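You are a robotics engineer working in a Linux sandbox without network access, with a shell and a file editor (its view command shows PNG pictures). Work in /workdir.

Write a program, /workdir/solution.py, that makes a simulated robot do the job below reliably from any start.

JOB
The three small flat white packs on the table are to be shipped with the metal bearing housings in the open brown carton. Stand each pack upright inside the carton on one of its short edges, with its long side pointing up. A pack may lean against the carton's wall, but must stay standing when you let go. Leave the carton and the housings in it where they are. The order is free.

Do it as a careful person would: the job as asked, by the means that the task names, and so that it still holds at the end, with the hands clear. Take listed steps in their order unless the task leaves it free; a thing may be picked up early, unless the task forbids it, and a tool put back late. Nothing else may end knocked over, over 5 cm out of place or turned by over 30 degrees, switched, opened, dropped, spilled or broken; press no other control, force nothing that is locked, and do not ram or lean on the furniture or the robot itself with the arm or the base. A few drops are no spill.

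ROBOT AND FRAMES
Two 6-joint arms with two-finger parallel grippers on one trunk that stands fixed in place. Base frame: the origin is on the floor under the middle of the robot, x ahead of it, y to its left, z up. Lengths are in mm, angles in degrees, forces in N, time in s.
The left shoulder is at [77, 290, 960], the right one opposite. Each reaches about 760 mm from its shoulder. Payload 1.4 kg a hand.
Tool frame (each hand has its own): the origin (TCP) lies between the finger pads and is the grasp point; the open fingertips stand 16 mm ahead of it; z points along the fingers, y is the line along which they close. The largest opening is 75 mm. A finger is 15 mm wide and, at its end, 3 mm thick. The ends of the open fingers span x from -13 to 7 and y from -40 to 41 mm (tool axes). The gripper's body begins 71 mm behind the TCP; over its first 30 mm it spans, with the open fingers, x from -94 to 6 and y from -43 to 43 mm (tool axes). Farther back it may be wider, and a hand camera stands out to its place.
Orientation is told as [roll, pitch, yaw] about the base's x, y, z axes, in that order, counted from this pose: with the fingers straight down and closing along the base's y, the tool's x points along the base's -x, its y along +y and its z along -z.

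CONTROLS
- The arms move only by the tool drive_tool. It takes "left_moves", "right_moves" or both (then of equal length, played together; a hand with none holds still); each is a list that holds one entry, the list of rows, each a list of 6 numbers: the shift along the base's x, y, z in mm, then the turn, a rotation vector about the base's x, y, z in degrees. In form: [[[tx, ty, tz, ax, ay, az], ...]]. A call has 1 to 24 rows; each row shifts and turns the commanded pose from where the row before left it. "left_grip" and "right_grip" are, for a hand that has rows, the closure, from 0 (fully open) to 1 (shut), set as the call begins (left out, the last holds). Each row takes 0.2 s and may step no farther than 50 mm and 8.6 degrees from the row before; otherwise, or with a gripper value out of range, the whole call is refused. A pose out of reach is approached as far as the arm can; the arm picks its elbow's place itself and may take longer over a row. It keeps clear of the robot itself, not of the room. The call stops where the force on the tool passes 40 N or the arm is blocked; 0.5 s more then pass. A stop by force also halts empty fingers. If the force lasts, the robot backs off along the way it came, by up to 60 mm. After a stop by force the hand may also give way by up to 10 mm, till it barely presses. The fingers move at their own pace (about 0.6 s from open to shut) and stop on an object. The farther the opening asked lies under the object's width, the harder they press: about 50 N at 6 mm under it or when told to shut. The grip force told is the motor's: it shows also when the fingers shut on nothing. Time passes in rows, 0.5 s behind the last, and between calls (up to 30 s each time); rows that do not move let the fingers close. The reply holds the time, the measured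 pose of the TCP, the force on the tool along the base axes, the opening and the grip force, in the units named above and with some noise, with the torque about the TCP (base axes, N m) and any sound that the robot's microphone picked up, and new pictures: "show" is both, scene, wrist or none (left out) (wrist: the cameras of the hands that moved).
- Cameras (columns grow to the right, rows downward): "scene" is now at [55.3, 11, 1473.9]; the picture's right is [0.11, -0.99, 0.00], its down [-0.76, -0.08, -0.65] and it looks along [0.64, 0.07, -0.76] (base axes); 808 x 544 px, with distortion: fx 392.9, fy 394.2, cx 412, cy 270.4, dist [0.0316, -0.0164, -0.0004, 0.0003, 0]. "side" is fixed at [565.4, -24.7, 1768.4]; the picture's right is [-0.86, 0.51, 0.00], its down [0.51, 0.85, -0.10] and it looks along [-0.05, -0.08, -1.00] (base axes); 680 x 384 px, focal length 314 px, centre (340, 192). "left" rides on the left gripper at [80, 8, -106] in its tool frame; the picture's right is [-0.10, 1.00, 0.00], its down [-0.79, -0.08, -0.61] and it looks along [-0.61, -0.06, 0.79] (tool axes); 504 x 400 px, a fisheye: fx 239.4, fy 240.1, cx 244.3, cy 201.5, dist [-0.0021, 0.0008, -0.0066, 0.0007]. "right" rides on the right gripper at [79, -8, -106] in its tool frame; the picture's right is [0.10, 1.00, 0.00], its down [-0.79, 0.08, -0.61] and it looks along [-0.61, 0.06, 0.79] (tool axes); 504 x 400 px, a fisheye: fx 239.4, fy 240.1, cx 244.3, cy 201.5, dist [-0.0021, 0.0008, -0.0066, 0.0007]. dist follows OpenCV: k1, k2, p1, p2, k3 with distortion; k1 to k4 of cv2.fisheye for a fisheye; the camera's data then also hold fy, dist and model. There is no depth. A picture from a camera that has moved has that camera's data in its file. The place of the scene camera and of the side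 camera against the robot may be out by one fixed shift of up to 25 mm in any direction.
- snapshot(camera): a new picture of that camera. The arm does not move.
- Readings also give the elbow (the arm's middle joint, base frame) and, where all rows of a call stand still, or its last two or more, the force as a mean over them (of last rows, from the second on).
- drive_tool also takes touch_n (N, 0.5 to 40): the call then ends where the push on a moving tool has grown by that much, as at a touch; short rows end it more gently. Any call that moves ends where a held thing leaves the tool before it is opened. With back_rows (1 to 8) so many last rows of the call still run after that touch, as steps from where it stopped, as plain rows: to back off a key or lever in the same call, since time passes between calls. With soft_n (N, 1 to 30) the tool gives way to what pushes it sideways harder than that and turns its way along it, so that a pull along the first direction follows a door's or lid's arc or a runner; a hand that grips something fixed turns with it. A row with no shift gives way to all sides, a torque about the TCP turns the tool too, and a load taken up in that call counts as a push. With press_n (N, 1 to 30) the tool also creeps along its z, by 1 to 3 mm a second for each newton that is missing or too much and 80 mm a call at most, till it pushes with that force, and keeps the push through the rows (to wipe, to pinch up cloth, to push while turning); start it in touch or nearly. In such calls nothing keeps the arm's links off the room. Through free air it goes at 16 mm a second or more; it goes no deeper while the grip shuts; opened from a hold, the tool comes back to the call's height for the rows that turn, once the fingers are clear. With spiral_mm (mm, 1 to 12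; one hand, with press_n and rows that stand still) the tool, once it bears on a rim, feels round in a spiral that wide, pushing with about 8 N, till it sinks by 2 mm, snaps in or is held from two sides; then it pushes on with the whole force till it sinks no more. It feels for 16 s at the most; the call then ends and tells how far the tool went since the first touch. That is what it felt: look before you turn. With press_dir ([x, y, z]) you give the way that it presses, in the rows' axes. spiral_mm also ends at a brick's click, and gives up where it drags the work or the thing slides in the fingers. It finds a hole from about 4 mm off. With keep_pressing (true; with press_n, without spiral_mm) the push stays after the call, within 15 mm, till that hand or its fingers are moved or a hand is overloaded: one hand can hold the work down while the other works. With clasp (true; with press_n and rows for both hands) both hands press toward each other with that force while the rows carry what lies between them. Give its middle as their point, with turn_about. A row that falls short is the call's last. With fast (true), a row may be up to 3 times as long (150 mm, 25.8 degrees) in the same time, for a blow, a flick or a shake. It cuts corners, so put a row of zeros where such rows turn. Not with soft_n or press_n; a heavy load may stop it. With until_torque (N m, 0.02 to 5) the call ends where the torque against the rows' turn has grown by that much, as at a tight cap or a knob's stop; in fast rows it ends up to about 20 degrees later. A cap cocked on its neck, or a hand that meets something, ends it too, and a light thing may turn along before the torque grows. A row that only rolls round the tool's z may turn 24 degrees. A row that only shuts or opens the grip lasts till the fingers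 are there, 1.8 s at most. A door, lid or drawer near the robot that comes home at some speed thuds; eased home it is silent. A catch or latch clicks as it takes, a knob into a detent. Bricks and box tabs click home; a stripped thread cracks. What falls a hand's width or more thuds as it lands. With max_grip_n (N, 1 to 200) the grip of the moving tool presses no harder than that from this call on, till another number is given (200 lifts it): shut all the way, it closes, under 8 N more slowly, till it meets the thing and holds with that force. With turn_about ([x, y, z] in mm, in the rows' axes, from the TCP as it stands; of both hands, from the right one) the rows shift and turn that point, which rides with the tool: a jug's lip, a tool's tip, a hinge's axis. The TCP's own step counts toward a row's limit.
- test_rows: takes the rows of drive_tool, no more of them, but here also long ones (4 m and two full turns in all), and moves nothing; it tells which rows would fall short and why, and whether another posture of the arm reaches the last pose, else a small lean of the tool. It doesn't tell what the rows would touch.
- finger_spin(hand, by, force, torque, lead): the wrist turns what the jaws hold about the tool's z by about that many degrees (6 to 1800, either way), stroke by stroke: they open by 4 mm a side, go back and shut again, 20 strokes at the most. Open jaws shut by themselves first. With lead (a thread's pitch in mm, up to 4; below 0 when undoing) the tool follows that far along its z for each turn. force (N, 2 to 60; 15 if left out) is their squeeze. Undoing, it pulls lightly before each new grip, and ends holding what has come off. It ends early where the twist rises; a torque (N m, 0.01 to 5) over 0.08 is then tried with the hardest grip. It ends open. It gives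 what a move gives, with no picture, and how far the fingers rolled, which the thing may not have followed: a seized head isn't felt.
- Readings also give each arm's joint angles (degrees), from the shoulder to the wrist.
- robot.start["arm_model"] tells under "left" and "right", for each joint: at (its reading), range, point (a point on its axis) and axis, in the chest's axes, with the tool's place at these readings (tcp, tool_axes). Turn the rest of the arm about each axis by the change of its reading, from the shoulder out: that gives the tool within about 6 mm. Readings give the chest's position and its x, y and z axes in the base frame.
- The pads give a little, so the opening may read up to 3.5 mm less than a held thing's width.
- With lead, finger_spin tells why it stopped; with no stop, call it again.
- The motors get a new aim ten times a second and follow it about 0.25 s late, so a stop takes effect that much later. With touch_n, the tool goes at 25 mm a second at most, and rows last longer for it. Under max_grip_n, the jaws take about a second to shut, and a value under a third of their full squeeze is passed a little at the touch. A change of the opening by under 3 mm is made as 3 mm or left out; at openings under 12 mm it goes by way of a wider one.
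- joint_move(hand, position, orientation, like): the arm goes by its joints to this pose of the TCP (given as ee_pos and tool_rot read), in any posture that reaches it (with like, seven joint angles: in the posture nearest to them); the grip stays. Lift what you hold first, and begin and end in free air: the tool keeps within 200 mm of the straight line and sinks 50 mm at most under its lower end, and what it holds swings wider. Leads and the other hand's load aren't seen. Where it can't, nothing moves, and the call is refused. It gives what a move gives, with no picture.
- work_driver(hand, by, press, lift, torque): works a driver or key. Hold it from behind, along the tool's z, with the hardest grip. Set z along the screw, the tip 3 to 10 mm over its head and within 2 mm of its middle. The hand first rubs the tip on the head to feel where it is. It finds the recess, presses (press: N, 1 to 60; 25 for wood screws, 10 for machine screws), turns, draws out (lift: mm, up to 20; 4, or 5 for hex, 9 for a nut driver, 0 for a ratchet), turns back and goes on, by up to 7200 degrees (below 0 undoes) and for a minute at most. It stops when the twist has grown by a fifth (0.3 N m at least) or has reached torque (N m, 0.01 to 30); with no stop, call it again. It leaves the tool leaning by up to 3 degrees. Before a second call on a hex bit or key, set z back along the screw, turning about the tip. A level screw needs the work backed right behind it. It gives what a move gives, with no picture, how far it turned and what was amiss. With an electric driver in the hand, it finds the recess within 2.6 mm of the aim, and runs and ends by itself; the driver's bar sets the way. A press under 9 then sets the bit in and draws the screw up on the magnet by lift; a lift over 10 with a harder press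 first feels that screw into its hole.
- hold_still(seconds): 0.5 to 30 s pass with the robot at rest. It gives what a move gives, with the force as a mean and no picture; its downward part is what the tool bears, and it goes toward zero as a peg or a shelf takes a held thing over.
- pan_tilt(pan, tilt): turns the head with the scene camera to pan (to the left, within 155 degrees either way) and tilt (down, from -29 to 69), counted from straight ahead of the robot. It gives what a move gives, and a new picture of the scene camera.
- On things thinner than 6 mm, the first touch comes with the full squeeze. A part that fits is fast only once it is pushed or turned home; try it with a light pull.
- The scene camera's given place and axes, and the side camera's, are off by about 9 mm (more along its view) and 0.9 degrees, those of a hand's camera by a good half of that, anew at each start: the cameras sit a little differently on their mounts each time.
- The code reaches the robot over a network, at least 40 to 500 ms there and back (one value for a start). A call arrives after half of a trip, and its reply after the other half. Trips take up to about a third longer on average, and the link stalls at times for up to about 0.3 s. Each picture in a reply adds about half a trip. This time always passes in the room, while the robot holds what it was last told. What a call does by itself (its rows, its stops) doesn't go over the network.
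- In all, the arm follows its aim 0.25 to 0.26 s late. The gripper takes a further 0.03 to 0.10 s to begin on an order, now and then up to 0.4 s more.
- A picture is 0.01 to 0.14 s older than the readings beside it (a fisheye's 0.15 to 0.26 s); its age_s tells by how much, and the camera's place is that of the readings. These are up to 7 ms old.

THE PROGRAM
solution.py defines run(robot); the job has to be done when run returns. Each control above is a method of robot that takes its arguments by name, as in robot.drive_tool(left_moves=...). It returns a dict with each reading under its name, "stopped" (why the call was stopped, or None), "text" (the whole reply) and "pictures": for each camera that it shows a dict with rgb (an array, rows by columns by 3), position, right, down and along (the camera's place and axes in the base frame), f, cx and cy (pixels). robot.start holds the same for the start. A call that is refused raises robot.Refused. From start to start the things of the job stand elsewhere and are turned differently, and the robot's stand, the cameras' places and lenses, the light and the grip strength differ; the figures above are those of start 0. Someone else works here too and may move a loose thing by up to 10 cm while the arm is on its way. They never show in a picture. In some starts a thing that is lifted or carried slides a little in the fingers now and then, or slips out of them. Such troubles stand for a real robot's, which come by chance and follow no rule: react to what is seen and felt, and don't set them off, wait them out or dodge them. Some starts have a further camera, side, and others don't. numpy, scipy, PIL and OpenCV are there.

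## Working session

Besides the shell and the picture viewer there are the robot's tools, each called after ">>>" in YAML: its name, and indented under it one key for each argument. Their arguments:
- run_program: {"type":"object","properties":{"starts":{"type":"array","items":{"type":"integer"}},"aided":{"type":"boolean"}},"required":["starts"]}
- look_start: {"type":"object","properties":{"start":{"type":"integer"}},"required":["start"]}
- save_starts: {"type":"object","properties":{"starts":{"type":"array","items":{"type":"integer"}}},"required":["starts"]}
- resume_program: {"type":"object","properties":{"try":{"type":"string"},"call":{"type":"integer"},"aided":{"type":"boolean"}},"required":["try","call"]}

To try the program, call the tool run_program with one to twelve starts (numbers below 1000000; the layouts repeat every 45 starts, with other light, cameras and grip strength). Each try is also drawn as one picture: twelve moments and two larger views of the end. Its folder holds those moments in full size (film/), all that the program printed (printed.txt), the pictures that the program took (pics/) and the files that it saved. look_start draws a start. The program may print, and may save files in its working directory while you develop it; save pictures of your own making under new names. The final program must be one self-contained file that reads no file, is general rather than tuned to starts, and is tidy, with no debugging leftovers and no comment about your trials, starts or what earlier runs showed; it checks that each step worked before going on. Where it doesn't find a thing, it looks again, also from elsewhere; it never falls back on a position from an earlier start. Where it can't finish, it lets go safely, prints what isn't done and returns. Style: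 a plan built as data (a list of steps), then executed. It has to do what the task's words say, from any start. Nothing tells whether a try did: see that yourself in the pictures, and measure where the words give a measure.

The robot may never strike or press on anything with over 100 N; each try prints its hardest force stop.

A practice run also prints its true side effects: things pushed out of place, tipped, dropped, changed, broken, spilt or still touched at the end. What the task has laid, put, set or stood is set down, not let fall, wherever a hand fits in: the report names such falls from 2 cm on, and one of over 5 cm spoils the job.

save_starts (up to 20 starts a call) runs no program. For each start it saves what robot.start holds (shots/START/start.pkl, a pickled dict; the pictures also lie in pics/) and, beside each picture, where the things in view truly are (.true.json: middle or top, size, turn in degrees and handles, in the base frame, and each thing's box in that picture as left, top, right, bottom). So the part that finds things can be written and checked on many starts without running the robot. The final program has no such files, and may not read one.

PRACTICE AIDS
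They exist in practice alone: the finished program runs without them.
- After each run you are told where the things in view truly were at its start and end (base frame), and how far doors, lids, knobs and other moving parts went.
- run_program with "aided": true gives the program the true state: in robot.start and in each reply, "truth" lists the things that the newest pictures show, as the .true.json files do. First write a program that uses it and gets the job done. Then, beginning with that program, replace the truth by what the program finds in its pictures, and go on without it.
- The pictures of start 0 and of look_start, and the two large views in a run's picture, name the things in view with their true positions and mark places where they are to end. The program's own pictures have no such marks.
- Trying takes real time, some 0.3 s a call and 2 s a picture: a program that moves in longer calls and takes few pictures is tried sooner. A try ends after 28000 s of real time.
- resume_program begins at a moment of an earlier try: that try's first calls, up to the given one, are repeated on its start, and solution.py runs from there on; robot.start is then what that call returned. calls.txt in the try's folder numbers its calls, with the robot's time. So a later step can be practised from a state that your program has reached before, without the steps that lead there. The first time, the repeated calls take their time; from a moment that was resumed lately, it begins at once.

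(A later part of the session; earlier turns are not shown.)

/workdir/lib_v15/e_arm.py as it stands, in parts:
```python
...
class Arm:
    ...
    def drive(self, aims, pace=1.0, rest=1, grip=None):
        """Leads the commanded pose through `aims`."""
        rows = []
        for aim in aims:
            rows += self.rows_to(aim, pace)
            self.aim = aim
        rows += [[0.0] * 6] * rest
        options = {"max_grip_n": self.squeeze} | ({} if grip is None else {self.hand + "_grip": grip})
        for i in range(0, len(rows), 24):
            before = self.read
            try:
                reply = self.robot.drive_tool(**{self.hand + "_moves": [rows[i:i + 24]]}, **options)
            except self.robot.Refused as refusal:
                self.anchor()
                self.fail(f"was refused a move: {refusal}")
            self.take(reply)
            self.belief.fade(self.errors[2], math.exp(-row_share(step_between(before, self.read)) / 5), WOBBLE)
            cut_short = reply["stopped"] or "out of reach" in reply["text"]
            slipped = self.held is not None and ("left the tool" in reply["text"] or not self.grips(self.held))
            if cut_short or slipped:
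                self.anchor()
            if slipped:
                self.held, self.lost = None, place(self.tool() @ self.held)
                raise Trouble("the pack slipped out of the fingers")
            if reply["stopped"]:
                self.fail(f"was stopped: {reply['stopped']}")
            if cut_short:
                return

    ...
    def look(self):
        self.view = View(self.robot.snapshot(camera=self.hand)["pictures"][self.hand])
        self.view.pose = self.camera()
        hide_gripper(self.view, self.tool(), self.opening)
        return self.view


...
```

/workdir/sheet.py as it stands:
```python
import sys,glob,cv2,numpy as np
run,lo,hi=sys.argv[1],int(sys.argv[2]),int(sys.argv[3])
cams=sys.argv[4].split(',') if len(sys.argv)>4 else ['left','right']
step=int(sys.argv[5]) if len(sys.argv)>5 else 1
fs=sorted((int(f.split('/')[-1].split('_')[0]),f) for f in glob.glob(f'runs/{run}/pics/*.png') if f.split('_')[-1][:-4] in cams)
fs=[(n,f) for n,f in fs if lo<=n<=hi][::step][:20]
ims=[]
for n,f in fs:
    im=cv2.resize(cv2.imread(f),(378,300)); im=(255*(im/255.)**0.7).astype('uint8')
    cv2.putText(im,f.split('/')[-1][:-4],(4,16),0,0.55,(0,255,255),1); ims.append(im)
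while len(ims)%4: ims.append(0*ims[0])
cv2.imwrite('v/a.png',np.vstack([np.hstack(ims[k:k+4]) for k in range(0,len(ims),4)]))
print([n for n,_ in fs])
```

>>> run_program:
  starts: [347,348,349,350,351,352,353,354,355,356]
  aided: false

```text
start 347: the program ran to its end; ended at 536 s after 260 calls; force stops 0; side effects: none; picture: runs/066_start347/film.png
truly, at the start (base frame, mm): blister pack middle [516.0, -197.0, 758.0], turned -153.0 degrees; housing carton top [489.0, 41.0, 753.0], turned 77.0 degrees; blister pack middle [626.0, 167.0, 758.0], turned 94.0 degrees; blister pack middle [597.0, 304.0, 758.0], turned 9.0 degrees; bearing in the bearing housing middle [473.0, 110.0, 776.0], slid to 0.0 (shut 0.0, open 7.0); bearing housing middle [473.0, 110.0, 763.0], turned 76.0 degrees; bearing in the bearing housing middle [462.0, 44.0, 776.0], slid to 0.0 (shut 0.0, open 7.0); open carton middle [489.0, 41.0, 806.0], turned 77.0 degrees; bearing housing middle [462.0, 44.0, 763.0], turned 77.0 degrees; bearing in the bearing housing middle [448.0, -15.0, 776.0], slid to 0.0 (shut 0.0, open 7.0); bearing in the bearing housing middle [531.0, 96.0, 776.0], slid to 0.0 (shut 0.0, open 7.0); roll of hazard tape middle [484.0, 375.0, 774.0], turned -90.0 degrees; bearing housing middle [448.0, -15.0, 763.0], turned 77.0 degrees; bearing housing middle [531.0, 96.0, 763.0], turned 78.0 degrees; bearing in the bearing housing middle [516.0, 38.0, 776.0], slid to 0.0 (shut 0.0, open 7.0); bearing housing middle [516.0, 38.0, 763.0], turned 77.0 degrees
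truly, at the end (base frame, mm): blister pack middle [426.0, 15.0, 788.0], turned 154.0 degrees; housing carton top [489.0, 41.0, 753.0], turned 77.0 degrees; blister pack middle [443.0, 89.0, 788.0], turned 154.0 degrees; blister pack middle [500.0, 137.0, 788.0], turned -26.0 degrees; roll of hazard tape middle [484.0, 375.0, 774.0], turned -90.0 degrees; bearing in the bearing housing middle [478.0, 108.0, 776.0], slid to 0.0 (shut 0.0, open 7.0)
truly, parts that move: bearing in the bearing housing slides from 0 (shut) to 7 (open) mm: 0 at the start, 0 to 0 on the way, 0 at the end
look for a pack that was lost over the carton
survey the table
orient the left arm
orient the right arm
survey the table
look for hidden packs
confirm that the next place is free
grip the pack with the right hand
turn the pack upright
stand the pack in the carton
check that the pack stands
confirm that the next place is free
draw the pack nearer
trouble: the pack has been moved
look for a pack that was lost over the carton
survey the table
look for hidden packs
confirm that the next place is free
draw the pack nearer
grip the pack with the left hand
turn the pack upright
stand the pack in the carton
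check that the pack stands
confirm that the next place is free
draw the pack nearer
trouble: the pack has been moved
look for a pack that was lost over the carton
survey the table
look for hidden packs
confirm that the next place is free
draw the pack nearer
trouble: the pack has been moved
look for a pack that was lost over the carton
survey the table
look for hidden packs
confirm that the next place is free
grip the pack with the left hand
turn the pack upright
stand the pack in the carton
check that the pack stands
check that the pack stands
check that the pack stands
park the left arm
park the right arm

start 348: the program ran to its end; ended at 352 s after 209 calls; force stops 0; side effects: none; picture: runs/066_start348/film.png
truly, at the start (base frame, mm): blister pack middle [564.0, -174.0, 758.0], turned -126.0 degrees; housing carton top [476.0, 8.0, 753.0], turned -83.0 degrees; blister pack middle [634.0, 229.0, 758.0], turned 65.0 degrees; blister pack middle [542.0, 191.0, 758.0], turned -54.0 degrees; bearing in the bearing housing middle [443.0, 73.0, 776.0], slid to 0.0 (shut 0.0, open 7.0); bearing housing middle [443.0, 73.0, 763.0], turned -85.0 degrees; bearing in the bearing housing middle [495.0, 74.0, 776.0], slid to 0.0 (shut 0.0, open 7.0); roll of hazard tape middle [427.0, 375.0, 774.0], turned -90.0 degrees; bearing housing middle [495.0, 74.0, 763.0], turned -83.0 degrees; open carton middle [476.0, 8.0, 806.0], turned -83.0 degrees; bearing in the bearing housing middle [449.0, 2.0, 776.0], slid to 0.0 (shut 0.0, open 7.0); bearing housing middle [449.0, 2.0, 763.0], turned -83.0 degrees; bearing in the bearing housing middle [503.0, 15.0, 776.0], slid to 0.0 (shut 0.0, open 7.0); bearing housing middle [503.0, 15.0, 763.0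], turned -82.0 degrees; bearing in the bearing housing middle [456.0, -58.0, 776.0], slid to 0.0 (shut 0.0, open 7.0); bearing housing middle [456.0, -58.0, 763.0], turned -82.0 degrees
truly, at the end (base frame, mm): blister pack middle [500.0, -87.0, 788.0], turned -167.0 degrees; housing carton top [476.0, 8.0, 753.0], turned -83.0 degrees; blister pack middle [423.0, -8.0, 788.0], turned 13.0 degrees; blister pack middle [414.0, 64.0, 788.0], turned 13.0 degrees; roll of hazard tape middle [427.0, 375.0, 774.0], turned -90.0 degrees
truly, parts that move: bearing in the bearing housing slides from 0 (shut) to 7 (open) mm: 0 at the start, 0 to 0 on the way, 0 at the end; servo press left start button slides from 0 (shut) to 5 (open) mm: -0 at the start, -0 to -0 on the way, -0 at the end
look for a pack that was lost over the carton
survey the table
orient the left arm
orient the right arm
survey the table
look for hidden packs
confirm that the next place is free
grip the pack with the right hand
turn the pack upright
stand the pack in the carton
check that the pack stands
confirm that the next place is free
grip the pack with the left hand
turn the pack upright
stand the pack in the carton
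check that the pack stands
confirm that the next place is free
trouble: a pack stands too near the place that was meant for the next one
look for a pack that was lost over the carton
survey the table
look for hidden packs
confirm that the next place is free
draw the pack nearer
grip the pack with the left hand
turn the pack upright
stand the pack in the carton
check that the pack stands
check that the pack stands
check that the pack stands
park the left arm
park the right arm

start 349: the program ran to its end; ended at 390 s after 229 calls; force stops 0; side effects: none; picture: runs/066_start349/film.png
truly, at the start (base frame, mm): blister pack middle [445.0, -201.0, 758.0], turned 127.0 degrees; housing carton top [488.0, -1.0, 753.0], turned -31.0 degrees; blister pack middle [566.0, 291.0, 758.0], turned 46.0 degrees; blister pack middle [483.0, 177.0, 758.0], turned -37.0 degrees; bearing in the bearing housing middle [447.0, 55.0, 776.0], slid to 0.0 (shut 0.0, open 7.0); bearing in the bearing housing middle [416.0, 12.0, 776.0], slid to 0.0 (shut 0.0, open 7.0); bearing housing middle [447.0, 55.0, 763.0], turned -31.0 degrees; bearing housing middle [416.0, 12.0, 763.0], turned -33.0 degrees; open carton middle [488.0, -1.0, 806.0], turned -31.0 degrees; bearing in the bearing housing middle [499.0, 24.0, 776.0], slid to 0.0 (shut 0.0, open 7.0); bearing housing middle [499.0, 24.0, 763.0], turned -30.0 degrees; roll of hazard tape middle [418.0, 375.0, 774.0], turned -90.0 degrees; bearing in the bearing housing middle [477.0, -26.0, 776.0], slid to 0.0 (shut 0.0, open 7.0); bearing housing middle [477.0, -26.0, 763.0], turned -31.0 degrees; bearing in the bearing housing middle [559.0, -7.0, 776.0], slid to 0.0 (shut 0.0, open 7.0); bearing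 in the bearing housing middle [528.0, -57.0, 776.0], slid to 0.0 (shut 0.0, open 7.0)
truly, at the end (base frame, mm): blister pack middle [475.0, -59.0, 788.0], turned -178.0 degrees; housing carton top [488.0, -1.0, 753.0], turned -31.0 degrees; blister pack middle [473.0, 74.0, 788.0], turned 2.0 degrees; blister pack middle [409.0, -17.0, 788.0], turned 2.0 degrees; roll of hazard tape middle [418.0, 375.0, 774.0], turned -90.0 degrees
truly, parts that move: bearing in the bearing housing slides from 0 (shut) to 7 (open) mm: 0 at the start, 0 to 0 on the way, 0 at the end
look for a pack that was lost over the carton
survey the table
orient the left arm
orient the right arm
survey the table
look for hidden packs
confirm that the next place is free
grip the pack with the left hand
turn the pack upright
stand the pack in the carton
check that the pack stands
confirm that the next place is free
trouble: a pack stands too near the place that was meant for the next one
look for a pack that was lost over the carton
survey the table
look for hidden packs
confirm that the next place is free
grip the pack with the left hand
turn the pack upright
trouble: the pack slipped out of the fingers
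look for a pack that was lost over the carton
survey the table
look for hidden packs
confirm that the next place is free
grip the pack with the left hand
turn the pack upright
stand the pack in the carton
check that the pack stands
confirm that the next place is free
grip the pack with the left hand
turn the pack upright
stand the pack in the carton
check that the pack stands
check that the pack stands
check that the pack stands
park the left arm
park the right arm

start 350: the program ran to its end; ended at 398 s after 222 calls; force stops 0; side effects: none; picture: runs/066_start350/film.png
truly, at the start (base frame, mm): blister pack middle [555.0, -257.0, 758.0], turned -15.0 degrees; housing carton top [599.0, -54.0, 753.0], turned 172.0 degrees; blister pack middle [615.0, 203.0, 758.0], turned 131.0 degrees; blister pack middle [429.0, 178.0, 758.0], turned -50.0 degrees; roll of hazard tape middle [434.0, 325.0, 774.0], turned -90.0 degrees; bearing in the bearing housing middle [540.0, -18.0, 776.0], slid to 0.0 (shut 0.0, open 7.0); bearing housing middle [540.0, -18.0, 763.0], turned 174.0 degrees; bearing in the bearing housing middle [532.0, -76.0, 776.0], slid to 0.0 (shut 0.0, open 7.0); bearing housing middle [532.0, -76.0, 763.0], turned 171.0 degrees; bearing in the bearing housing middle [600.0, -27.0, 776.0], slid to 0.0 (shut 0.0, open 7.0); open carton middle [599.0, -54.0, 806.0], turned 172.0 degrees; bearing housing middle [600.0, -27.0, 763.0], turned 172.0 degrees; bearing in the bearing housing middle [599.0, -82.0, 776.0], slid to 0.0 (shut 0.0, open 7.0); bearing housing middle [599.0, -82.0, 763.0], turned 173.0 degrees; bearing in the bearing housing middle [670.0, -39.0, 776.0], slid to 0.0 (shut 0.0, open 7.0); bearing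 housing middle [670.0, -39.0, 763.0], turned 170.0 degrees
truly, at the end (base frame, mm): blister pack middle [503.0, -44.0, 788.0], turned 13.0 degrees; housing carton top [600.0, -54.0, 753.0], turned 172.0 degrees; blister pack middle [629.0, -3.0, 788.0], turned -167.0 degrees; blister pack middle [558.0, -105.0, 788.0], turned -167.0 degrees; roll of hazard tape middle [434.0, 325.0, 774.0], turned -90.0 degrees
truly, parts that move: bearing in the bearing housing slides from 0 (shut) to 7 (open) mm: 0 at the start, 0 to 0 on the way, 0 at the end
look for a pack that was lost over the carton
survey the table
orient the left arm
orient the right arm
survey the table
look for hidden packs
confirm that the next place is free
grip the pack with the right hand
trouble: the right hand does not see the pack where it was
look for a pack that was lost over the carton
survey the table
look for hidden packs
confirm that the next place is free
grip the pack with the right hand
turn the pack upright
stand the pack in the carton
check that the pack stands
confirm that the next place is free
grip the pack with the left hand
turn the pack upright
stand the pack in the carton
check that the pack stands
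confirm that the next place is free
draw the pack nearer
grip the pack with the right hand
turn the pack upright
stand the pack in the carton
check that the pack stands
check that the pack stands
check that the pack stands
park the left arm
park the right arm

start 351: the program ran to its end; ended at 389 s after 197 calls; force stops 0; side effects: none; picture: runs/066_start351/film.png
truly, at the start (base frame, mm): blister pack middle [518.0, -218.0, 758.0], turned 27.0 degrees; housing carton top [563.0, -26.0, 753.0], turned -144.0 degrees; blister pack middle [614.0, 212.0, 758.0], turned -14.0 degrees; blister pack middle [476.0, 174.0, 758.0], turned 36.0 degrees; roll of hazard tape middle [405.0, 352.0, 774.0], turned -90.0 degrees; bearing in the bearing housing middle [495.0, -41.0, 776.0], slid to 0.0 (shut 0.0, open 7.0); bearing housing middle [495.0, -41.0, 763.0], turned -142.0 degrees; bearing in the bearing housing middle [545.0, -6.0, 776.0], slid to 0.0 (shut 0.0, open 7.0); bearing housing middle [545.0, -6.0, 763.0], turned -144.0 degrees; open carton middle [563.0, -26.0, 806.0], turned -144.0 degrees; bearing in the bearing housing middle [604.0, 35.0, 776.0], slid to 0.0 (shut 0.0, open 7.0); bearing housing middle [604.0, 35.0, 763.0], turned -146.0 degrees; bearing in the bearing housing middle [530.0, -89.0, 776.0], slid to 0.0 (shut 0.0, open 7.0); bearing housing middle [530.0, -89.0, 763.0], turned -145.0 degrees; bearing in the bearing housing middle [582.0, -46.0, 776.0], slid to 0.0 (shut 0.0, open 7.0); bearing housing middle [582.0, -46.0, 763.0], turned -143.0 degrees
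truly, at the end (base frame, mm): blister pack middle [500.0, -3.0, 788.0], turned 63.0 degrees; housing carton top [563.0, -26.0, 753.0], turned -144.0 degrees; blister pack middle [495.0, -103.0, 788.0], turned 63.0 degrees; blister pack middle [574.0, -87.0, 788.0], turned 63.0 degrees; roll of hazard tape middle [405.0, 352.0, 774.0], turned -90.0 degrees
truly, parts that move: bearing in the bearing housing slides from 0 (shut) to 7 (open) mm: 0 at the start, 0 to 0 on the way, 0 at the end
look for a pack that was lost over the carton
survey the table
orient the left arm
orient the right arm
survey the table
look for hidden packs
confirm that the next place is free
grip the pack with the left hand
turn the pack upright
stand the pack in the carton
check that the pack stands
confirm that the next place is free
grip the pack with the right hand
turn the pack upright
stand the pack in the carton
check that the pack stands
confirm that the next place is free
grip the pack with the right hand
turn the pack upright
stand the pack in the carton
check that the pack stands
check that the pack stands
check that the pack stands
park the left arm
park the right arm

start 352: the program ran to its end; ended at 333 s after 208 calls; force stops 0; side effects: none; picture: runs/066_start352/film.png
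truly, at the start (base frame, mm): blister pack middle [563.0, -179.0, 758.0], turned -170.0 degrees; housing carton top [536.0, 39.0, 753.0], turned 10.0 degrees; blister pack middle [599.0, 215.0, 758.0], turned 1.0 degrees; blister pack middle [573.0, 327.0, 758.0], turned -136.0 degrees; bearing in the bearing housing middle [469.0, 55.0, 776.0], slid to 0.0 (shut 0.0, open 7.0); bearing housing middle [469.0, 55.0, 763.0], turned 10.0 degrees; roll of hazard tape middle [404.0, 375.0, 774.0], turned -90.0 degrees; bearing in the bearing housing middle [473.0, 2.0, 776.0], slid to 0.0 (shut 0.0, open 7.0); bearing housing middle [473.0, 2.0, 763.0], turned 8.0 degrees; bearing in the bearing housing middle [528.0, 65.0, 776.0], slid to 0.0 (shut 0.0, open 7.0); open carton middle [536.0, 39.0, 806.0], turned 10.0 degrees; bearing housing middle [528.0, 65.0, 763.0], turned 10.0 degrees; bearing in the bearing housing middle [544.0, 13.0, 776.0], slid to 0.0 (shut 0.0, open 7.0); bearing housing middle [544.0, 13.0, 763.0], turned 10.0 degrees; bearing in the bearing housing middle [593.0, 80.0, 776.0], slid to 0.0 (shut 0.0, open 7.0); bearing housing middle [593.0, 80.0, 763.0], turned 9.0 degrees
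truly, at the end (base frame, mm): blister pack middle [520.0, -20.0, 788.0], turned 150.0 degrees; housing carton top [536.0, 39.0, 753.0], turned 10.0 degrees; blister pack middle [435.0, 44.0, 788.0], turned -30.0 degrees; blister pack middle [534.0, 95.0, 788.0], turned 150.0 degrees; roll of hazard tape middle [404.0, 375.0, 774.0], turned -90.0 degrees
truly, parts that move: bearing in the bearing housing slides from 0 (shut) to 7 (open) mm: 0 at the start, 0 to 0 on the way, 0 at the end
look for a pack that was lost over the carton
survey the table
orient the left arm
orient the right arm
survey the table
look for hidden packs
confirm that the next place is free
grip the pack with the right hand
turn the pack upright
stand the pack in the carton
check that the pack stands
confirm that the next place is free
grip the pack with the left hand
turn the pack upright
stand the pack in the carton
check that the pack stands
confirm that the next place is free
trouble: a pack stands too near the place that was meant for the next one
look for a pack that was lost over the carton
survey the table
look for hidden packs
confirm that the next place is free
grip the pack with the left hand
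turn the pack upright
stand the pack in the carton
check that the pack stands
check that the pack stands
check that the pack stands
park the left arm
park the right arm

start 353: the program ran to its end; ended at 577 s after 280 calls; force stops 0; side effects: none; picture: runs/066_start353/film.png
truly, at the start (base frame, mm): blister pack middle [530.0, -198.0, 758.0], turned -49.0 degrees; housing carton top [566.0, -7.0, 753.0], turned -149.0 degrees; blister pack middle [716.0, 200.0, 758.0], turned -90.0 degrees; blister pack middle [606.0, 197.0, 758.0], turned -157.0 degrees; bearing in the bearing housing middle [497.0, -16.0, 776.0], slid to 0.0 (shut 0.0, open 7.0); bearing housing middle [497.0, -16.0, 763.0], turned -147.0 degrees; bearing in the bearing housing middle [549.0, 15.0, 776.0], slid to 0.0 (shut 0.0, open 7.0); bearing housing middle [549.0, 15.0, 763.0], turned -149.0 degrees; open carton middle [566.0, -7.0, 806.0], turned -149.0 degrees; bearing in the bearing housing middle [612.0, 50.0, 776.0], slid to 0.0 (shut 0.0, open 7.0); bearing in the bearing housing middle [527.0, -67.0, 776.0], slid to 0.0 (shut 0.0, open 7.0); bearing housing middle [612.0, 50.0, 763.0], turned -151.0 degrees; roll of hazard tape middle [521.0, 375.0, 774.0], turned -90.0 degrees; bearing housing middle [527.0, -67.0, 763.0], turned -150.0 degrees; bearing in the bearing housing middle [583.0, -29.0, 776.0], slid to 0.0 (shut 0.0, open 7.0); bearing housing middle [583.0, -29.0, 763.0], turned -148.0 degrees
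truly, at the end (base frame, mm): blister pack middle [573.0, -69.0, 788.0], turned 52.0 degrees; housing carton top [566.0, -7.0, 753.0], turned -149.0 degrees; blister pack middle [517.0, 28.0, 788.0], turned -128.0 degrees; blister pack middle [487.0, -63.0, 788.0], turned -128.0 degrees; roll of hazard tape middle [521.0, 375.0, 774.0], turned -90.0 degrees
truly, parts that move: bearing in the bearing housing slides from 0 (shut) to 7 (open) mm: 0 at the start, 0 to 0 on the way, 0 at the end; servo press left start button slides from 0 (shut) to 5 (open) mm: -0 at the start, -0 to -0 on the way, -0 at the end
look for a pack that was lost over the carton
survey the table
orient the left arm
orient the right arm
survey the table
look for hidden packs
confirm that the next place is free
grip the pack with the left hand
turn the pack upright
stand the pack in the carton
check that the pack stands
confirm that the next place is free
draw the pack nearer
grip the pack with the right hand
trouble: the right hand has no way to grip the pack
look for a pack that was lost over the carton
survey the table
look for hidden packs
confirm that the next place is free
draw the pack nearer
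grip the pack with the right hand
turn the pack upright
stand the pack in the carton
check that the pack stands
confirm that the next place is free
draw the pack nearer
grip the pack with the right hand
turn the pack upright
stand the pack in the carton
check that the pack stands
check that the pack stands
check that the pack stands
park the left arm
park the right arm

start 354: the program ran to its end; ended at 622 s after 239 calls; force stops 0; side effects: blister is still touched; picture: runs/066_start354/film.png
truly, at the start (base frame, mm): blister pack middle [499.0, -97.0, 758.0], turned -127.0 degrees; housing carton top [510.0, 140.0, 753.0], turned 83.0 degrees; blister pack middle [674.0, 203.0, 758.0], turned 34.0 degrees; blister pack middle [561.0, 326.0, 758.0], turned -87.0 degrees; bearing in the bearing housing middle [488.0, 207.0, 776.0], slid to 0.0 (shut 0.0, open 7.0); bearing housing middle [488.0, 207.0, 763.0], turned 82.0 degrees; bearing in the bearing housing middle [482.0, 140.0, 776.0], slid to 0.0 (shut 0.0, open 7.0); open carton middle [510.0, 140.0, 806.0], turned 83.0 degrees; bearing housing middle [482.0, 140.0, 763.0], turned 83.0 degrees; roll of hazard tape middle [405.0, 424.0, 774.0], turned -90.0 degrees; bearing in the bearing housing middle [475.0, 80.0, 776.0], slid to 0.0 (shut 0.0, open 7.0); bearing in the bearing housing middle [546.0, 199.0, 776.0], slid to 0.0 (shut 0.0, open 7.0); bearing housing middle [475.0, 80.0, 763.0], turned 83.0 degrees; bearing in the bearing housing middle [537.0, 139.0, 776.0], slid to 0.0 (shut 0.0, open 7.0); bearing housing middle [546.0, 199.0, 763.0], turned 84.0 degrees; bearing housing middle [537.0, 139.0, 763.0], turned 83.0 degrees
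truly, at the end (base frame, mm): blister pack middle [499.0, -97.0, 758.0], turned -127.0 degrees; housing carton top [510.0, 140.0, 753.0], turned 83.0 degrees; blister pack middle [674.0, 203.0, 758.0], turned 34.0 degrees; blister pack middle [553.0, 175.0, 906.0], turned -14.0 degrees; open carton middle [510.0, 140.0, 806.0], turned 83.0 degrees; bearing in the bearing housing middle [546.0, 199.0, 776.0], slid to 0.0 (shut 0.0, open 7.0); bearing in the bearing housing middle [538.0, 139.0, 776.0], slid to 0.0 (shut 0.0, open 7.0); bearing in the bearing housing middle [488.0, 207.0, 776.0], slid to 0.0 (shut 0.0, open 7.0); bearing housing middle [546.0, 199.0, 763.0], turned 84.0 degrees; bearing in the bearing housing middle [483.0, 140.0, 776.0], slid to 0.0 (shut 0.0, open 7.0); bearing housing middle [538.0, 139.0, 763.0], turned 83.0 degrees; bearing housing middle [488.0, 207.0, 763.0], turned 82.0 degrees; bearing housing middle [483.0, 140.0, 763.0], turned 83.0 degrees; bearing in the bearing housing middle [526.0, 69.0, 776.0], slid to 0.0 (shut 0.0, open 7.0); bearing in the bearing housing middle [475.0, 80.0, 776.0], slid to 0.0 (shut 0.0, open 7.0); bearing housing middle [526.0, 69.0, 763.0], turned 81.0 degrees
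truly, parts that move: bearing in the bearing housing slides from 0 (shut) to 7 (open) mm: 0 at the start, 0 to 0 on the way, 0 at the end; servo press left start button slides from 0 (shut) to 5 (open) mm: -0 at the start, -0 to -0 on the way, -0 at the end
urvey the table
look for hidden packs
confirm that the next place is free
lay the pack down for the left hand
trouble: there is no place to lay the pack down
look for a pack that was lost over the carton
survey the table
look for hidden packs
confirm that the next place is free
lay the pack down for the left hand
trouble: there is no place to lay the pack down
look for a pack that was lost over the carton
survey the table
look for hidden packs
confirm that the next place is free
lay the pack down for the left hand
trouble: there is no place to lay the pack down
look for a pack that was lost over the carton
survey the table
look for hidden packs
confirm that the next place is free
lay the pack down for the left hand
trouble: there is no place to lay the pack down
look for a pack that was lost over the carton
survey the table
look for hidden packs
confirm that the next place is free
lay the pack down for the left hand
trouble: there is no place to lay the pack down
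look for a pack that was lost over the carton
survey the table
look for hidden packs
confirm that the next place is free
lay the pack down for the left hand
trouble: there is no place to lay the pack down
look for a pack that was lost over the carton
survey the table
look for hidden packs
confirm that the next place is free
lay the pack down for the left hand
trouble: there is no place to lay the pack down
look for a pack that was lost over the carton
survey the table
look for hidden packs
confirm that the next place is free
lay the pack down for the left hand
trouble: there is no place to lay the pack down
look for a pack that was lost over the carton
survey the table
look for hidden packs
confirm that the next place is free
lay the pack down for the left hand
trouble: there is no place to lay the pack down
look for a pack that was lost over the carton
survey the table
look for hidden packs
confirm that the next place is free
lay the pack down for the left hand
trouble: there is no place to lay the pack down
look for a pack that was lost over the carton
survey the table
look for hidden packs
confirm that the next place is free
lay the pack down for the left hand
trouble: there is no place to lay the pack down
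back out
lay the pack down
trouble: there is no place to lay the pack down
back out
lay the pack down
trouble: there is no place to lay the pack down
back out
lay the pack down
trouble: there is no place to lay the pack down
not done: 3 of the 3 packs not seen standing upright in the carton

start 355: the program ran to its end; ended at 370 s after 220 calls; force stops 0; side effects: none; picture: runs/066_start355/film.png
truly, at the start (base frame, mm): blister pack middle [589.0, -195.0, 758.0], turned -146.0 degrees; housing carton top [596.0, -9.0, 753.0], turned -123.0 degrees; blister pack middle [628.0, 200.0, 758.0], turned -90.0 degrees; blister pack middle [407.0, 153.0, 758.0], turned 82.0 degrees; roll of hazard tape middle [433.0, 375.0, 774.0], turned -90.0 degrees; bearing in the bearing housing middle [572.0, 3.0, 776.0], slid to 0.0 (shut 0.0, open 7.0); bearing in the bearing housing middle [612.0, 62.0, 776.0], slid to 0.0 (shut 0.0, open 7.0); bearing housing middle [572.0, 3.0, 763.0], turned -123.0 degrees; bearing in the bearing housing middle [538.0, -47.0, 776.0], slid to 0.0 (shut 0.0, open 7.0); bearing housing middle [612.0, 62.0, 763.0], turned -125.0 degrees; open carton middle [596.0, -9.0, 806.0], turned -123.0 degrees; bearing housing middle [538.0, -47.0, 763.0], turned -121.0 degrees; bearing in the bearing housing middle [621.0, -21.0, 776.0], slid to 0.0 (shut 0.0, open 7.0); bearing in the bearing housing middle [653.0, 30.0, 776.0], slid to 0.0 (shut 0.0, open 7.0); bearing housing middle [621.0, -21.0, 763.0], turned -122.0 degrees; bearing housing middle [653.0, 30.0, 763.0], turned -123.0 degrees
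truly, at the end (base frame, mm): blister pack middle [567.0, 48.0, 788.0], turned 166.0 degrees; housing carton top [596.0, -9.0, 753.0], turned -123.0 degrees; blister pack middle [522.0, -16.0, 788.0], turned 166.0 degrees; blister pack middle [547.0, -91.0, 788.0], turned -14.0 degrees; roll of hazard tape middle [433.0, 375.0, 774.0], turned -90.0 degrees
truly, parts that move: bearing in the bearing housing slides from 0 (shut) to 7 (open) mm: 0 at the start, 0 to 0 on the way, 0 at the end; servo press left start button slides from 0 (shut) to 5 (open) mm: -0 at the start, -0 to -0 on the way, -0 at the end
look for a pack that was lost over the carton
survey the table
orient the left arm
orient the right arm
survey the table
look for hidden packs
confirm that the next place is free
grip the pack with the right hand
turn the pack upright
stand the pack in the carton
check that the pack stands
confirm that the next place is free
grip the pack with the right hand
turn the pack upright
stand the pack in the carton
check that the pack stands
confirm that the next place is free
trouble: a pack stands too near the place that was meant for the next one
look for a pack that was lost over the carton
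survey the table
look for hidden packs
confirm that the next place is free
draw the pack nearer
grip the pack with the right hand
turn the pack upright
stand the pack in the carton
check that the pack stands
check that the pack stands
check that the pack stands
park the left arm
park the right arm

start 356: the program ran to its end; ended at 404 s after 219 calls; force stops 0; side effects: none; picture: runs/066_start356/film.png
truly, at the start (base frame, mm): blister pack middle [537.0, -156.0, 758.0], turned 76.0 degrees; housing carton top [479.0, 35.0, 753.0], turned 162.0 degrees; blister pack middle [632.0, 224.0, 758.0], turned 98.0 degrees; blister pack middle [581.0, 338.0, 758.0], turned -104.0 degrees; bearing in the bearing housing middle [428.0, 81.0, 776.0], slid to 0.0 (shut 0.0, open 7.0); bearing housing middle [428.0, 81.0, 763.0], turned 163.0 degrees; bearing in the bearing housing middle [409.0, 25.0, 776.0], slid to 0.0 (shut 0.0, open 7.0); bearing housing middle [409.0, 25.0, 763.0], turned 161.0 degrees; bearing in the bearing housing middle [485.0, 62.0, 776.0], slid to 0.0 (shut 0.0, open 7.0); open carton middle [479.0, 35.0, 806.0], turned 162.0 degrees; bearing housing middle [485.0, 62.0, 763.0], turned 162.0 degrees; roll of hazard tape middle [474.0, 425.0, 774.0], turned -90.0 degrees; bearing in the bearing housing middle [474.0, 8.0, 776.0], slid to 0.0 (shut 0.0, open 7.0); bearing housing middle [474.0, 8.0, 763.0], turned 162.0 degrees; bearing in the bearing housing middle [552.0, 37.0, 776.0], slid to 0.0 (shut 0.0, open 7.0); bearing housing middle [552.0, 37.0, 763.0], turned 160.0 degrees
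truly, at the end (base frame, mm): blister pack middle [406.0, 4.0, 788.0], turned 57.0 degrees; housing carton top [479.0, 35.0, 753.0], turned 162.0 degrees; blister pack middle [484.0, 91.0, 788.0], turned -123.0 degrees; blister pack middle [478.0, -22.0, 788.0], turned -123.0 degrees; roll of hazard tape middle [474.0, 425.0, 774.0], turned -90.0 degrees
truly, parts that move: bearing in the bearing housing slides from 0 (shut) to 7 (open) mm: 0 at the start, 0 to 0 on the way, 0 at the end
look for a pack that was lost over the carton
survey the table
orient the left arm
orient the right arm
survey the table
look for hidden packs
confirm that the next place is free
grip the pack with the left hand
turn the pack upright
stand the pack in the carton
check that the pack stands
confirm that the next place is free
trouble: a pack stands too near the place that was meant for the next one
look for a pack that was lost over the carton
survey the table
look for hidden packs
confirm that the next place is free
grip the pack with the right hand
turn the pack upright
stand the pack in the carton
check that the pack stands
confirm that the next place is free
draw the pack nearer
trouble: the pack has been moved
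look for a pack that was lost over the carton
survey the table
look for hidden packs
confirm that the next place is free
draw the pack nearer
grip the pack with the left hand
turn the pack upright
stand the pack in the carton
check that the pack stands
check that the pack stands
check that the pack stands
park the left arm
park the right arm
```

```bash
cd /workdir && grep -v -E "^(look for|survey|confirm)" runs/066_start354/printed.txt | head -24; ls runs/066_start354/pics/*.png | sed 's/.*\///; s/.png//' | sort -n | tr '\n' ' '; echo; awk '{print $1,$2,$4}' runs/066_start354/calls.txt | sed -n '60,140p' | sed 's/drive_tool/d/; s/snapshot/S/' | tr '\n' ';'; python sheet.py 066_start354 60 400 left
```

```text
orient the left arm
orient the right arm
grip the pack with the left hand
turn the pack upright
stand the pack in the carton
trouble: the left hand did not get where it should
turn the pack upright
stand the pack in the carton
trouble: the left hand did not get where it should
turn the pack upright
stand the pack in the carton
trouble: the left hand did not get where it should
turn the pack upright
stand the pack in the carton
trouble: the left hand did not get where it should
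turn the pack upright
stand the pack in the carton
trouble: the left hand did not get where it should
turn the pack upright
stand the pack in the carton
trouble: the left hand did not get where it should
turn the pack upright
stand the pack in the carton
trouble: the left hand did not get where it should
000_left 000_right 000_scene 000_side 002_scene 003_scene 004_scene 005_scene 006_scene 008_left 011_left 013_left 016_left 018_left 022_right 024_right 027_right 031_right 034_scene 035_scene 036_scene 037_scene 038_scene 041_left 043_left 046_left 050_left 054_right 057_right 060_right 062_right 066_left 069_left 072_left 074_left 077_left 081_right 083_right 087_left 089_left 092_left 094_left 097_left 101_right 103_right 105_right 108_right 110_right 114_left 116_left 119_left 121_left 123_left 128_left 132_left 134_left 144_left 158_left 165_left 168_left 175_left 178_left 180_left 187_left 189_left 193_left 201_left 204_left 211_left 213_left 215_left 222_left 224_left 231_left 233_left 235_left 243_left 245_left 247_left 249_left 252_left 254_left 256_left 258_scene 259_scene 260_scene 261_scene 262_scene 264_left 
60 135.9 d;61 136.1 S;62 142.8 d;63 147.6 d;64 147.8 S;65 152.4 d;66 152.6 S;67 158.9 d;68 162.0 d;69 162.2 S;70 165.2 d;71 165.3 S;72 171.3 d;73 171.5 S;74 176.3 d;75 176.5 S;76 181.3 d;77 181.5 S;78 188.0 d;79 191.9 d;80 192.1 S;81 195.0 d;82 195.1 S;83 200.5 d;84 200.6 S;85 204.8 d;86 204.9 S;87 209.2 d;88 209.3 S;89 216.5 d;90 220.5 d;91 220.7 S;92 222.9 d;93 223.1 S;94 229.1 d;95 229.2 S;96 234.0 d;97 234.3 S;98 236.7 d;99 236.9 S;100 271.1 d;101 272.6 d;102 273.6 d;103 273.8 S;104 275.6 d;105 276.9 d;106 278.0 d;107 278.2 S;108 279.6 d;109 279.8 S;110 281.4 d;111 282.5 d;112 283.5 d;113 284.6 d;114 287.9 d;115 289.1 d;116 295.6 d;117 296.9 d;118 297.0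 S;119 299.8 d;120 301.8 d;121 302.9 d;122 303.9 d;123 305.0 d;124 306.5 d;125 307.5 d;126 309.4 d;127 310.5 d;128 311.5 d;129 312.6 d;130 314.0 d;131 314.2 S;132 318.6 d;133 319.5 joint_move;134 322.7 d;135 323.6 joint_move;136 328.1 d;137 328.2 S;138 331.4 d;139 332.5 d;140 332.6 S;[66, 69, 72, 74, 77, 87, 89, 92, 94, 97, 114, 116, 119, 121, 123, 128, 132, 134, 144, 158]
```

```bash
cd /workdir && grep -v -E "^(look for|survey|confirm)" runs/066_start354/printed.txt | sed -n '25,34p'; awk '{print $1,$2,$4}' runs/066_start354/calls.txt | sed -n '141,239p' | sed 's/drive_tool/d/; s/snapshot/S/; s/joint_move/J/' | tr '\n' ';'; echo; python - <<'E'
import cv2,numpy as np
ims=[]
for n in ('134_left','144_left','158_left','165_left','175_left','235_left','256_left','264_left'):
    im=cv2.resize(cv2.imread(f'runs/066_start354/pics/{n}.png'),(378,300)); im=(255*(im/255.)**0.7).astype('uint8'); cv2.putText(im,n,(4,16),0,0.55,(0,255,255),1); ims.append(im)
sc=[cv2.resize(cv2.imread(f'runs/066_start354/pics/{n}.png'),(756,509))[60:400] for n in ('003_scene','259_scene')]
cv2.imwrite('v/a.png',np.vstack([np.hstack(ims[:4]),np.hstack(ims[4:]),np.hstack(sc)]))
E
cat lib/e_arm.py | sed -n 20,175p
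```

```text
turn the pack upright
stand the pack in the carton
trouble: the pack slipped out of the fingers
pick up the fallen pack
lay the pack down for the left hand
trouble: there is no place to lay the pack down
lay the pack down for the left hand
trouble: there is no place to lay the pack down
lay the pack down for the left hand
trouble: there is no place to lay the pack down
141 348.8 d;142 349.7 J;143 353.1 d;144 354.0 J;145 358.2 d;146 358.3 S;147 361.4 d;148 362.5 d;149 362.6 S;150 366.7 d;151 366.8 S;152 380.4 d;153 381.2 J;154 384.4 d;155 385.3 J;156 389.5 d;157 389.6 S;158 392.7 d;159 392.8 S;160 400.9 d;161 402.4 d;162 402.5 S;163 419.3 d;164 421.1 d;165 422.0 J;166 425.1 d;167 426.0 J;168 429.9 d;169 430.1 S;170 433.1 d;171 434.2 d;172 434.4 S;173 447.3 d;174 448.2 J;175 451.6 d;176 452.5 J;177 456.4 d;178 456.5 S;179 459.5 d;180 459.6 S;181 463.5 d;182 463.6 S;183 477.4 d;184 478.3 J;185 481.7 d;186 482.6 J;187 486.7 d;188 486.9 S;189 489.8 d;190 490.0 S;191 504.1 d;192 505.0 J;193 508.4 d;194 509.3 J;195 513.6 d;196 513.7 S;197 516.7 d;198 516.8 S;199 520.8 d;200 521.0 S;201 535.0 d;202 536.0 J;203 539.2 d;204 540.1 J;205 541.9 d;206 546.5 d;207 546.7 S;208 551.1 d;209 551.3 S;210 554.5 d;211 554.7 S;212 560.7 d;213 560.9 S;214 569.5 d;215 569.6 S;216 572.1 d;217 572.3 S;218 576.4 d;219 576.5 S;220 584.5 d;221 584.7 S;222 586.2 pan_tilt;223 587.9 pan_tilt;224 590.0 pan_tilt;225 592.0 pan_tilt;226 596.9 d;227 597.0 S;228 602.6 d;229 604.0 d;230 606.5 d;231 607.5 d;232 608.6 d;233 610.9 d;234 612.3 d;235 613.4 d;236 614.4 d;237 615.5 d;238 619.3 d;239 622.0 d;

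    def __init__(self, robot, hand, belief):
        self.robot, self.hand, self.belief = robot, hand, belief
        self.take(robot.start)
        self.aim = self.read
        self.held = None                 # the held pack's pose in the tool's frame
        self.flipped = False             # whether the pack in work lay card down
        self.loose = False               # whether the held pack has to be laid down and gripped anew
        self.lost = None                 # where a pack was last known to be, if it is unclear how it lies
        self.squeeze = 200.0             # the hardest that the fingers may press
        self.way_out = []                # poses that lead back into free air
        self.setbacks = []               # tool poses at which a step has failed
        self.view = View(robot.start["pictures"][hand])
        self.lens = inv(self.read) @ self.view.pose
        self.errors = [(hand, name) for name in ("offsets", "gains", "wobble", "mount")]
        self.forget()

    def forget(self):
        """Drops what has been learnt of the errors of the arm and its camera."""
        self.oriented = self.knows_tips = False
        self.misses = 0                  # grips in a row that have gone amiss
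        for name, spread in zip(self.errors, ([2.5] * 6, [0.015] * 6, WOBBLE, [4, 4, 8, 0.5, 0.5, 0.5])):
            self.belief.start(name, 0.0, spread)

    def take(self, reply):
        self.read = shift(reply[self.hand + "_ee_pos"])
        self.read[:3, :3] = Rotation.from_euler("xyz", reply[self.hand + "_tool_rot"], degrees=True).as_matrix()
        self.read = self.read @ DOWN
        self.opening = reply[self.hand + "_gripper_width"]
        self.reply = reply

    def fail(self, how, pose=None):
        """Notes the pose as one to keep away from, and ends the step."""
        self.setbacks.append(self.tool() if pose is None else pose)
        raise Trouble(f"the {self.hand} hand {how}")

    def angles(self, pose):
        return joints(self.hand, pose)

    def joint_errors(self, q, state=None):
        offsets, gains = (self.belief.of(name, state) for name in self.errors[:2])
        return offsets + gains * (q - MID_POSTURE)

    def reach(self, poses):
        """By how many degrees the joints stay within their limits."""
        q = self.angles(poses)
        q = q - self.joint_errors(q) * (q[..., 2:3] > FOREARM_BEND + 1)
        return np.minimum(q - LIMITS[0], LIMITS[1] - q).min(-1)

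    def tool(self, state=None):
        """Where the tool truly is."""
        q = self.angles(self.read)
        told, true = tool_pose(self.hand, [q, q + self.joint_errors(q, state)])
        return stepped(true @ inv(told) @ self.read, self.belief.of(self.errors[2], state))

    def mount(self, state=None):
        """The camera's pose in the tool's frame."""
        return self.lens @ stepped(np.eye(4), self.belief.of(self.errors[3], state))

    def camera(self, state=None):
        return self.tool(state) @ self.mount(state)

    def angles_for(self, pose):
        """The joints' readings at which the tool is truly at a pose.

        To reach one that is a little too far, the tool leans outward about its tip or the foot of its pack."""
        pose = stepped(pose, -self.belief.of(self.errors[2]))
        tip = np.eye(4) if self.held is None else self.held @ HEEL
        q = self.angles(put(turn(leaning_axis(self.hand, pose), np.arange(0, 10, 0.1)) @ pose, tip, pose @ tip))
        q = q - self.joint_errors(q - self.joint_errors(q))
        q = q[np.minimum(q[:, 2], LEAST_ELBOW).argmax()]
        return q + max(LEAST_ELBOW - q[2], 0) * np.array([0, -0.49, 1, -0.51, 0, 0])

    def rows_to(self, aim, pace):
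        """Rows from the commanded pose to another. A nearly stretched arm strays unless its elbow turns slowly."""
        step, shares = step_between(self.aim, aim), np.linspace(0, 1, 41)
        elbow = self.angles(np.array([stepped(self.aim, share * step) for share in shares]))[:, 2]
        haste = abs(np.diff(elbow)) / (1.5 + np.maximum(elbow[1:] - LEAST_ELBOW, 0) / 4)
        spent = np.r_[0, np.cumsum(np.maximum(haste, row_share(step) / pace / 40) + 1e-9)]
        ends = np.interp(np.linspace(0, spent[-1], math.ceil(spent[-1]) + 1), spent, shares)
        return np.outer(np.diff(ends), step).tolist()

    def drive(self, aims, pace=1.0, rest=1, grip=None):
        """Leads the commanded pose through `aims`."""
        rows = []
        for aim in aims:
            rows += self.rows_to(aim, pace)
            self.aim = aim
        rows += [[0.0] * 6] * rest
        options = {"max_grip_n": self.squeeze} | ({} if grip is None else {self.hand + "_grip": grip})
        for i in range(0, len(rows), 24):
            before = self.read
            try:
                reply = self.robot.drive_tool(**{self.hand + "_moves": [rows[i:i + 24]]}, **options)
            except self.robot.Refused as refusal:
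                self.anchor()
                self.fail(f"was refused a move: {refusal}")
            self.take(reply)
            self.belief.fade(self.errors[2], math.exp(-row_share(step_between(before, self.read)) / 5), WOBBLE)
            cut_short = reply["stopped"] or "out of reach" in reply["text"]
            slipped = self.held is not None and ("left the tool" in reply["text"] or not self.grips(self.held))
            if cut_short or slipped:
                self.anchor()
            if slipped:
                self.held, self.lost = None, place(self.tool() @ self.held)
                raise Trouble("the pack slipped out of the fingers")
            if reply["stopped"]:
                self.fail(f"was stopped: {reply['stopped']}")
            if cut_short:
                return

    def grips(self, held):
        """Whether the fingers stand as wide as a pack that has this pose in the tool's frame."""
        return abs(self.opening - abs(held[1, :3]) @ PACK) < 5

    def anchor(self):
        """Sets the commanded pose to the present one."""
        self.aim = self.read
        position, orientation, like = (self.reply[self.hand + key] for key in ("_ee_pos", "_tool_rot", "_joint angles"))
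        with contextlib.suppress(self.robot.Refused):
            self.take(self.robot.joint_move(hand=self.hand, position=position, orientation=orientation, like=like))

    def glide(self, *poses, pace=0.5):
        """Goes straight through the poses, with each joint's command leading it by what it sticks."""
        q = self.angles(self.read)
        lead, aims = self.angles(self.aim) - q, []
        for goal in map(self.angles_for, poses):
            way = np.sign(goal - q) * (abs(goal - q) > 0.04)
            lead = np.where(way == 0, lead, way * np.clip(way * lead, STICTION, 3 * STICTION))
            aims.append(tool_pose(self.hand, goal + lead))
            q = goal
        self.drive(aims, pace)

    def swing(self, *poses):
        """Goes through the poses with all joints turning evenly in between."""
        aims, last, pace = [], self.aim, 1.0 if self.held is None else 0.7
        for goal in map(self.angles_for, poses):
            start = self.angles(last)
            way = tool_pose(self.hand, np.linspace(start, goal + STICTION * np.sign(goal - start), 120))
            for pose, following in zip(way[:-1], way[1:]):
                if row_share(step_between(last, following)) > 0.98 * pace:
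                    aims.append(pose)
                    last = pose
            last = way[-1]
            aims += [last, last]
        self.drive(aims, rest=0)

    def settle(self, pose, within=1.3, tries=3):
        """Corrects the tool's pose, and tells how far off it stays."""
        for _ in range(tries):
            step = step_between(self.tool(), pose)
            if max(np.linalg.norm(step[:3]), np.linalg.norm(step[3:])) < within:
                break
            self.glide(stepped(self.tool(), 0.85 * step))
        return distance(self.tool(), pose)
```

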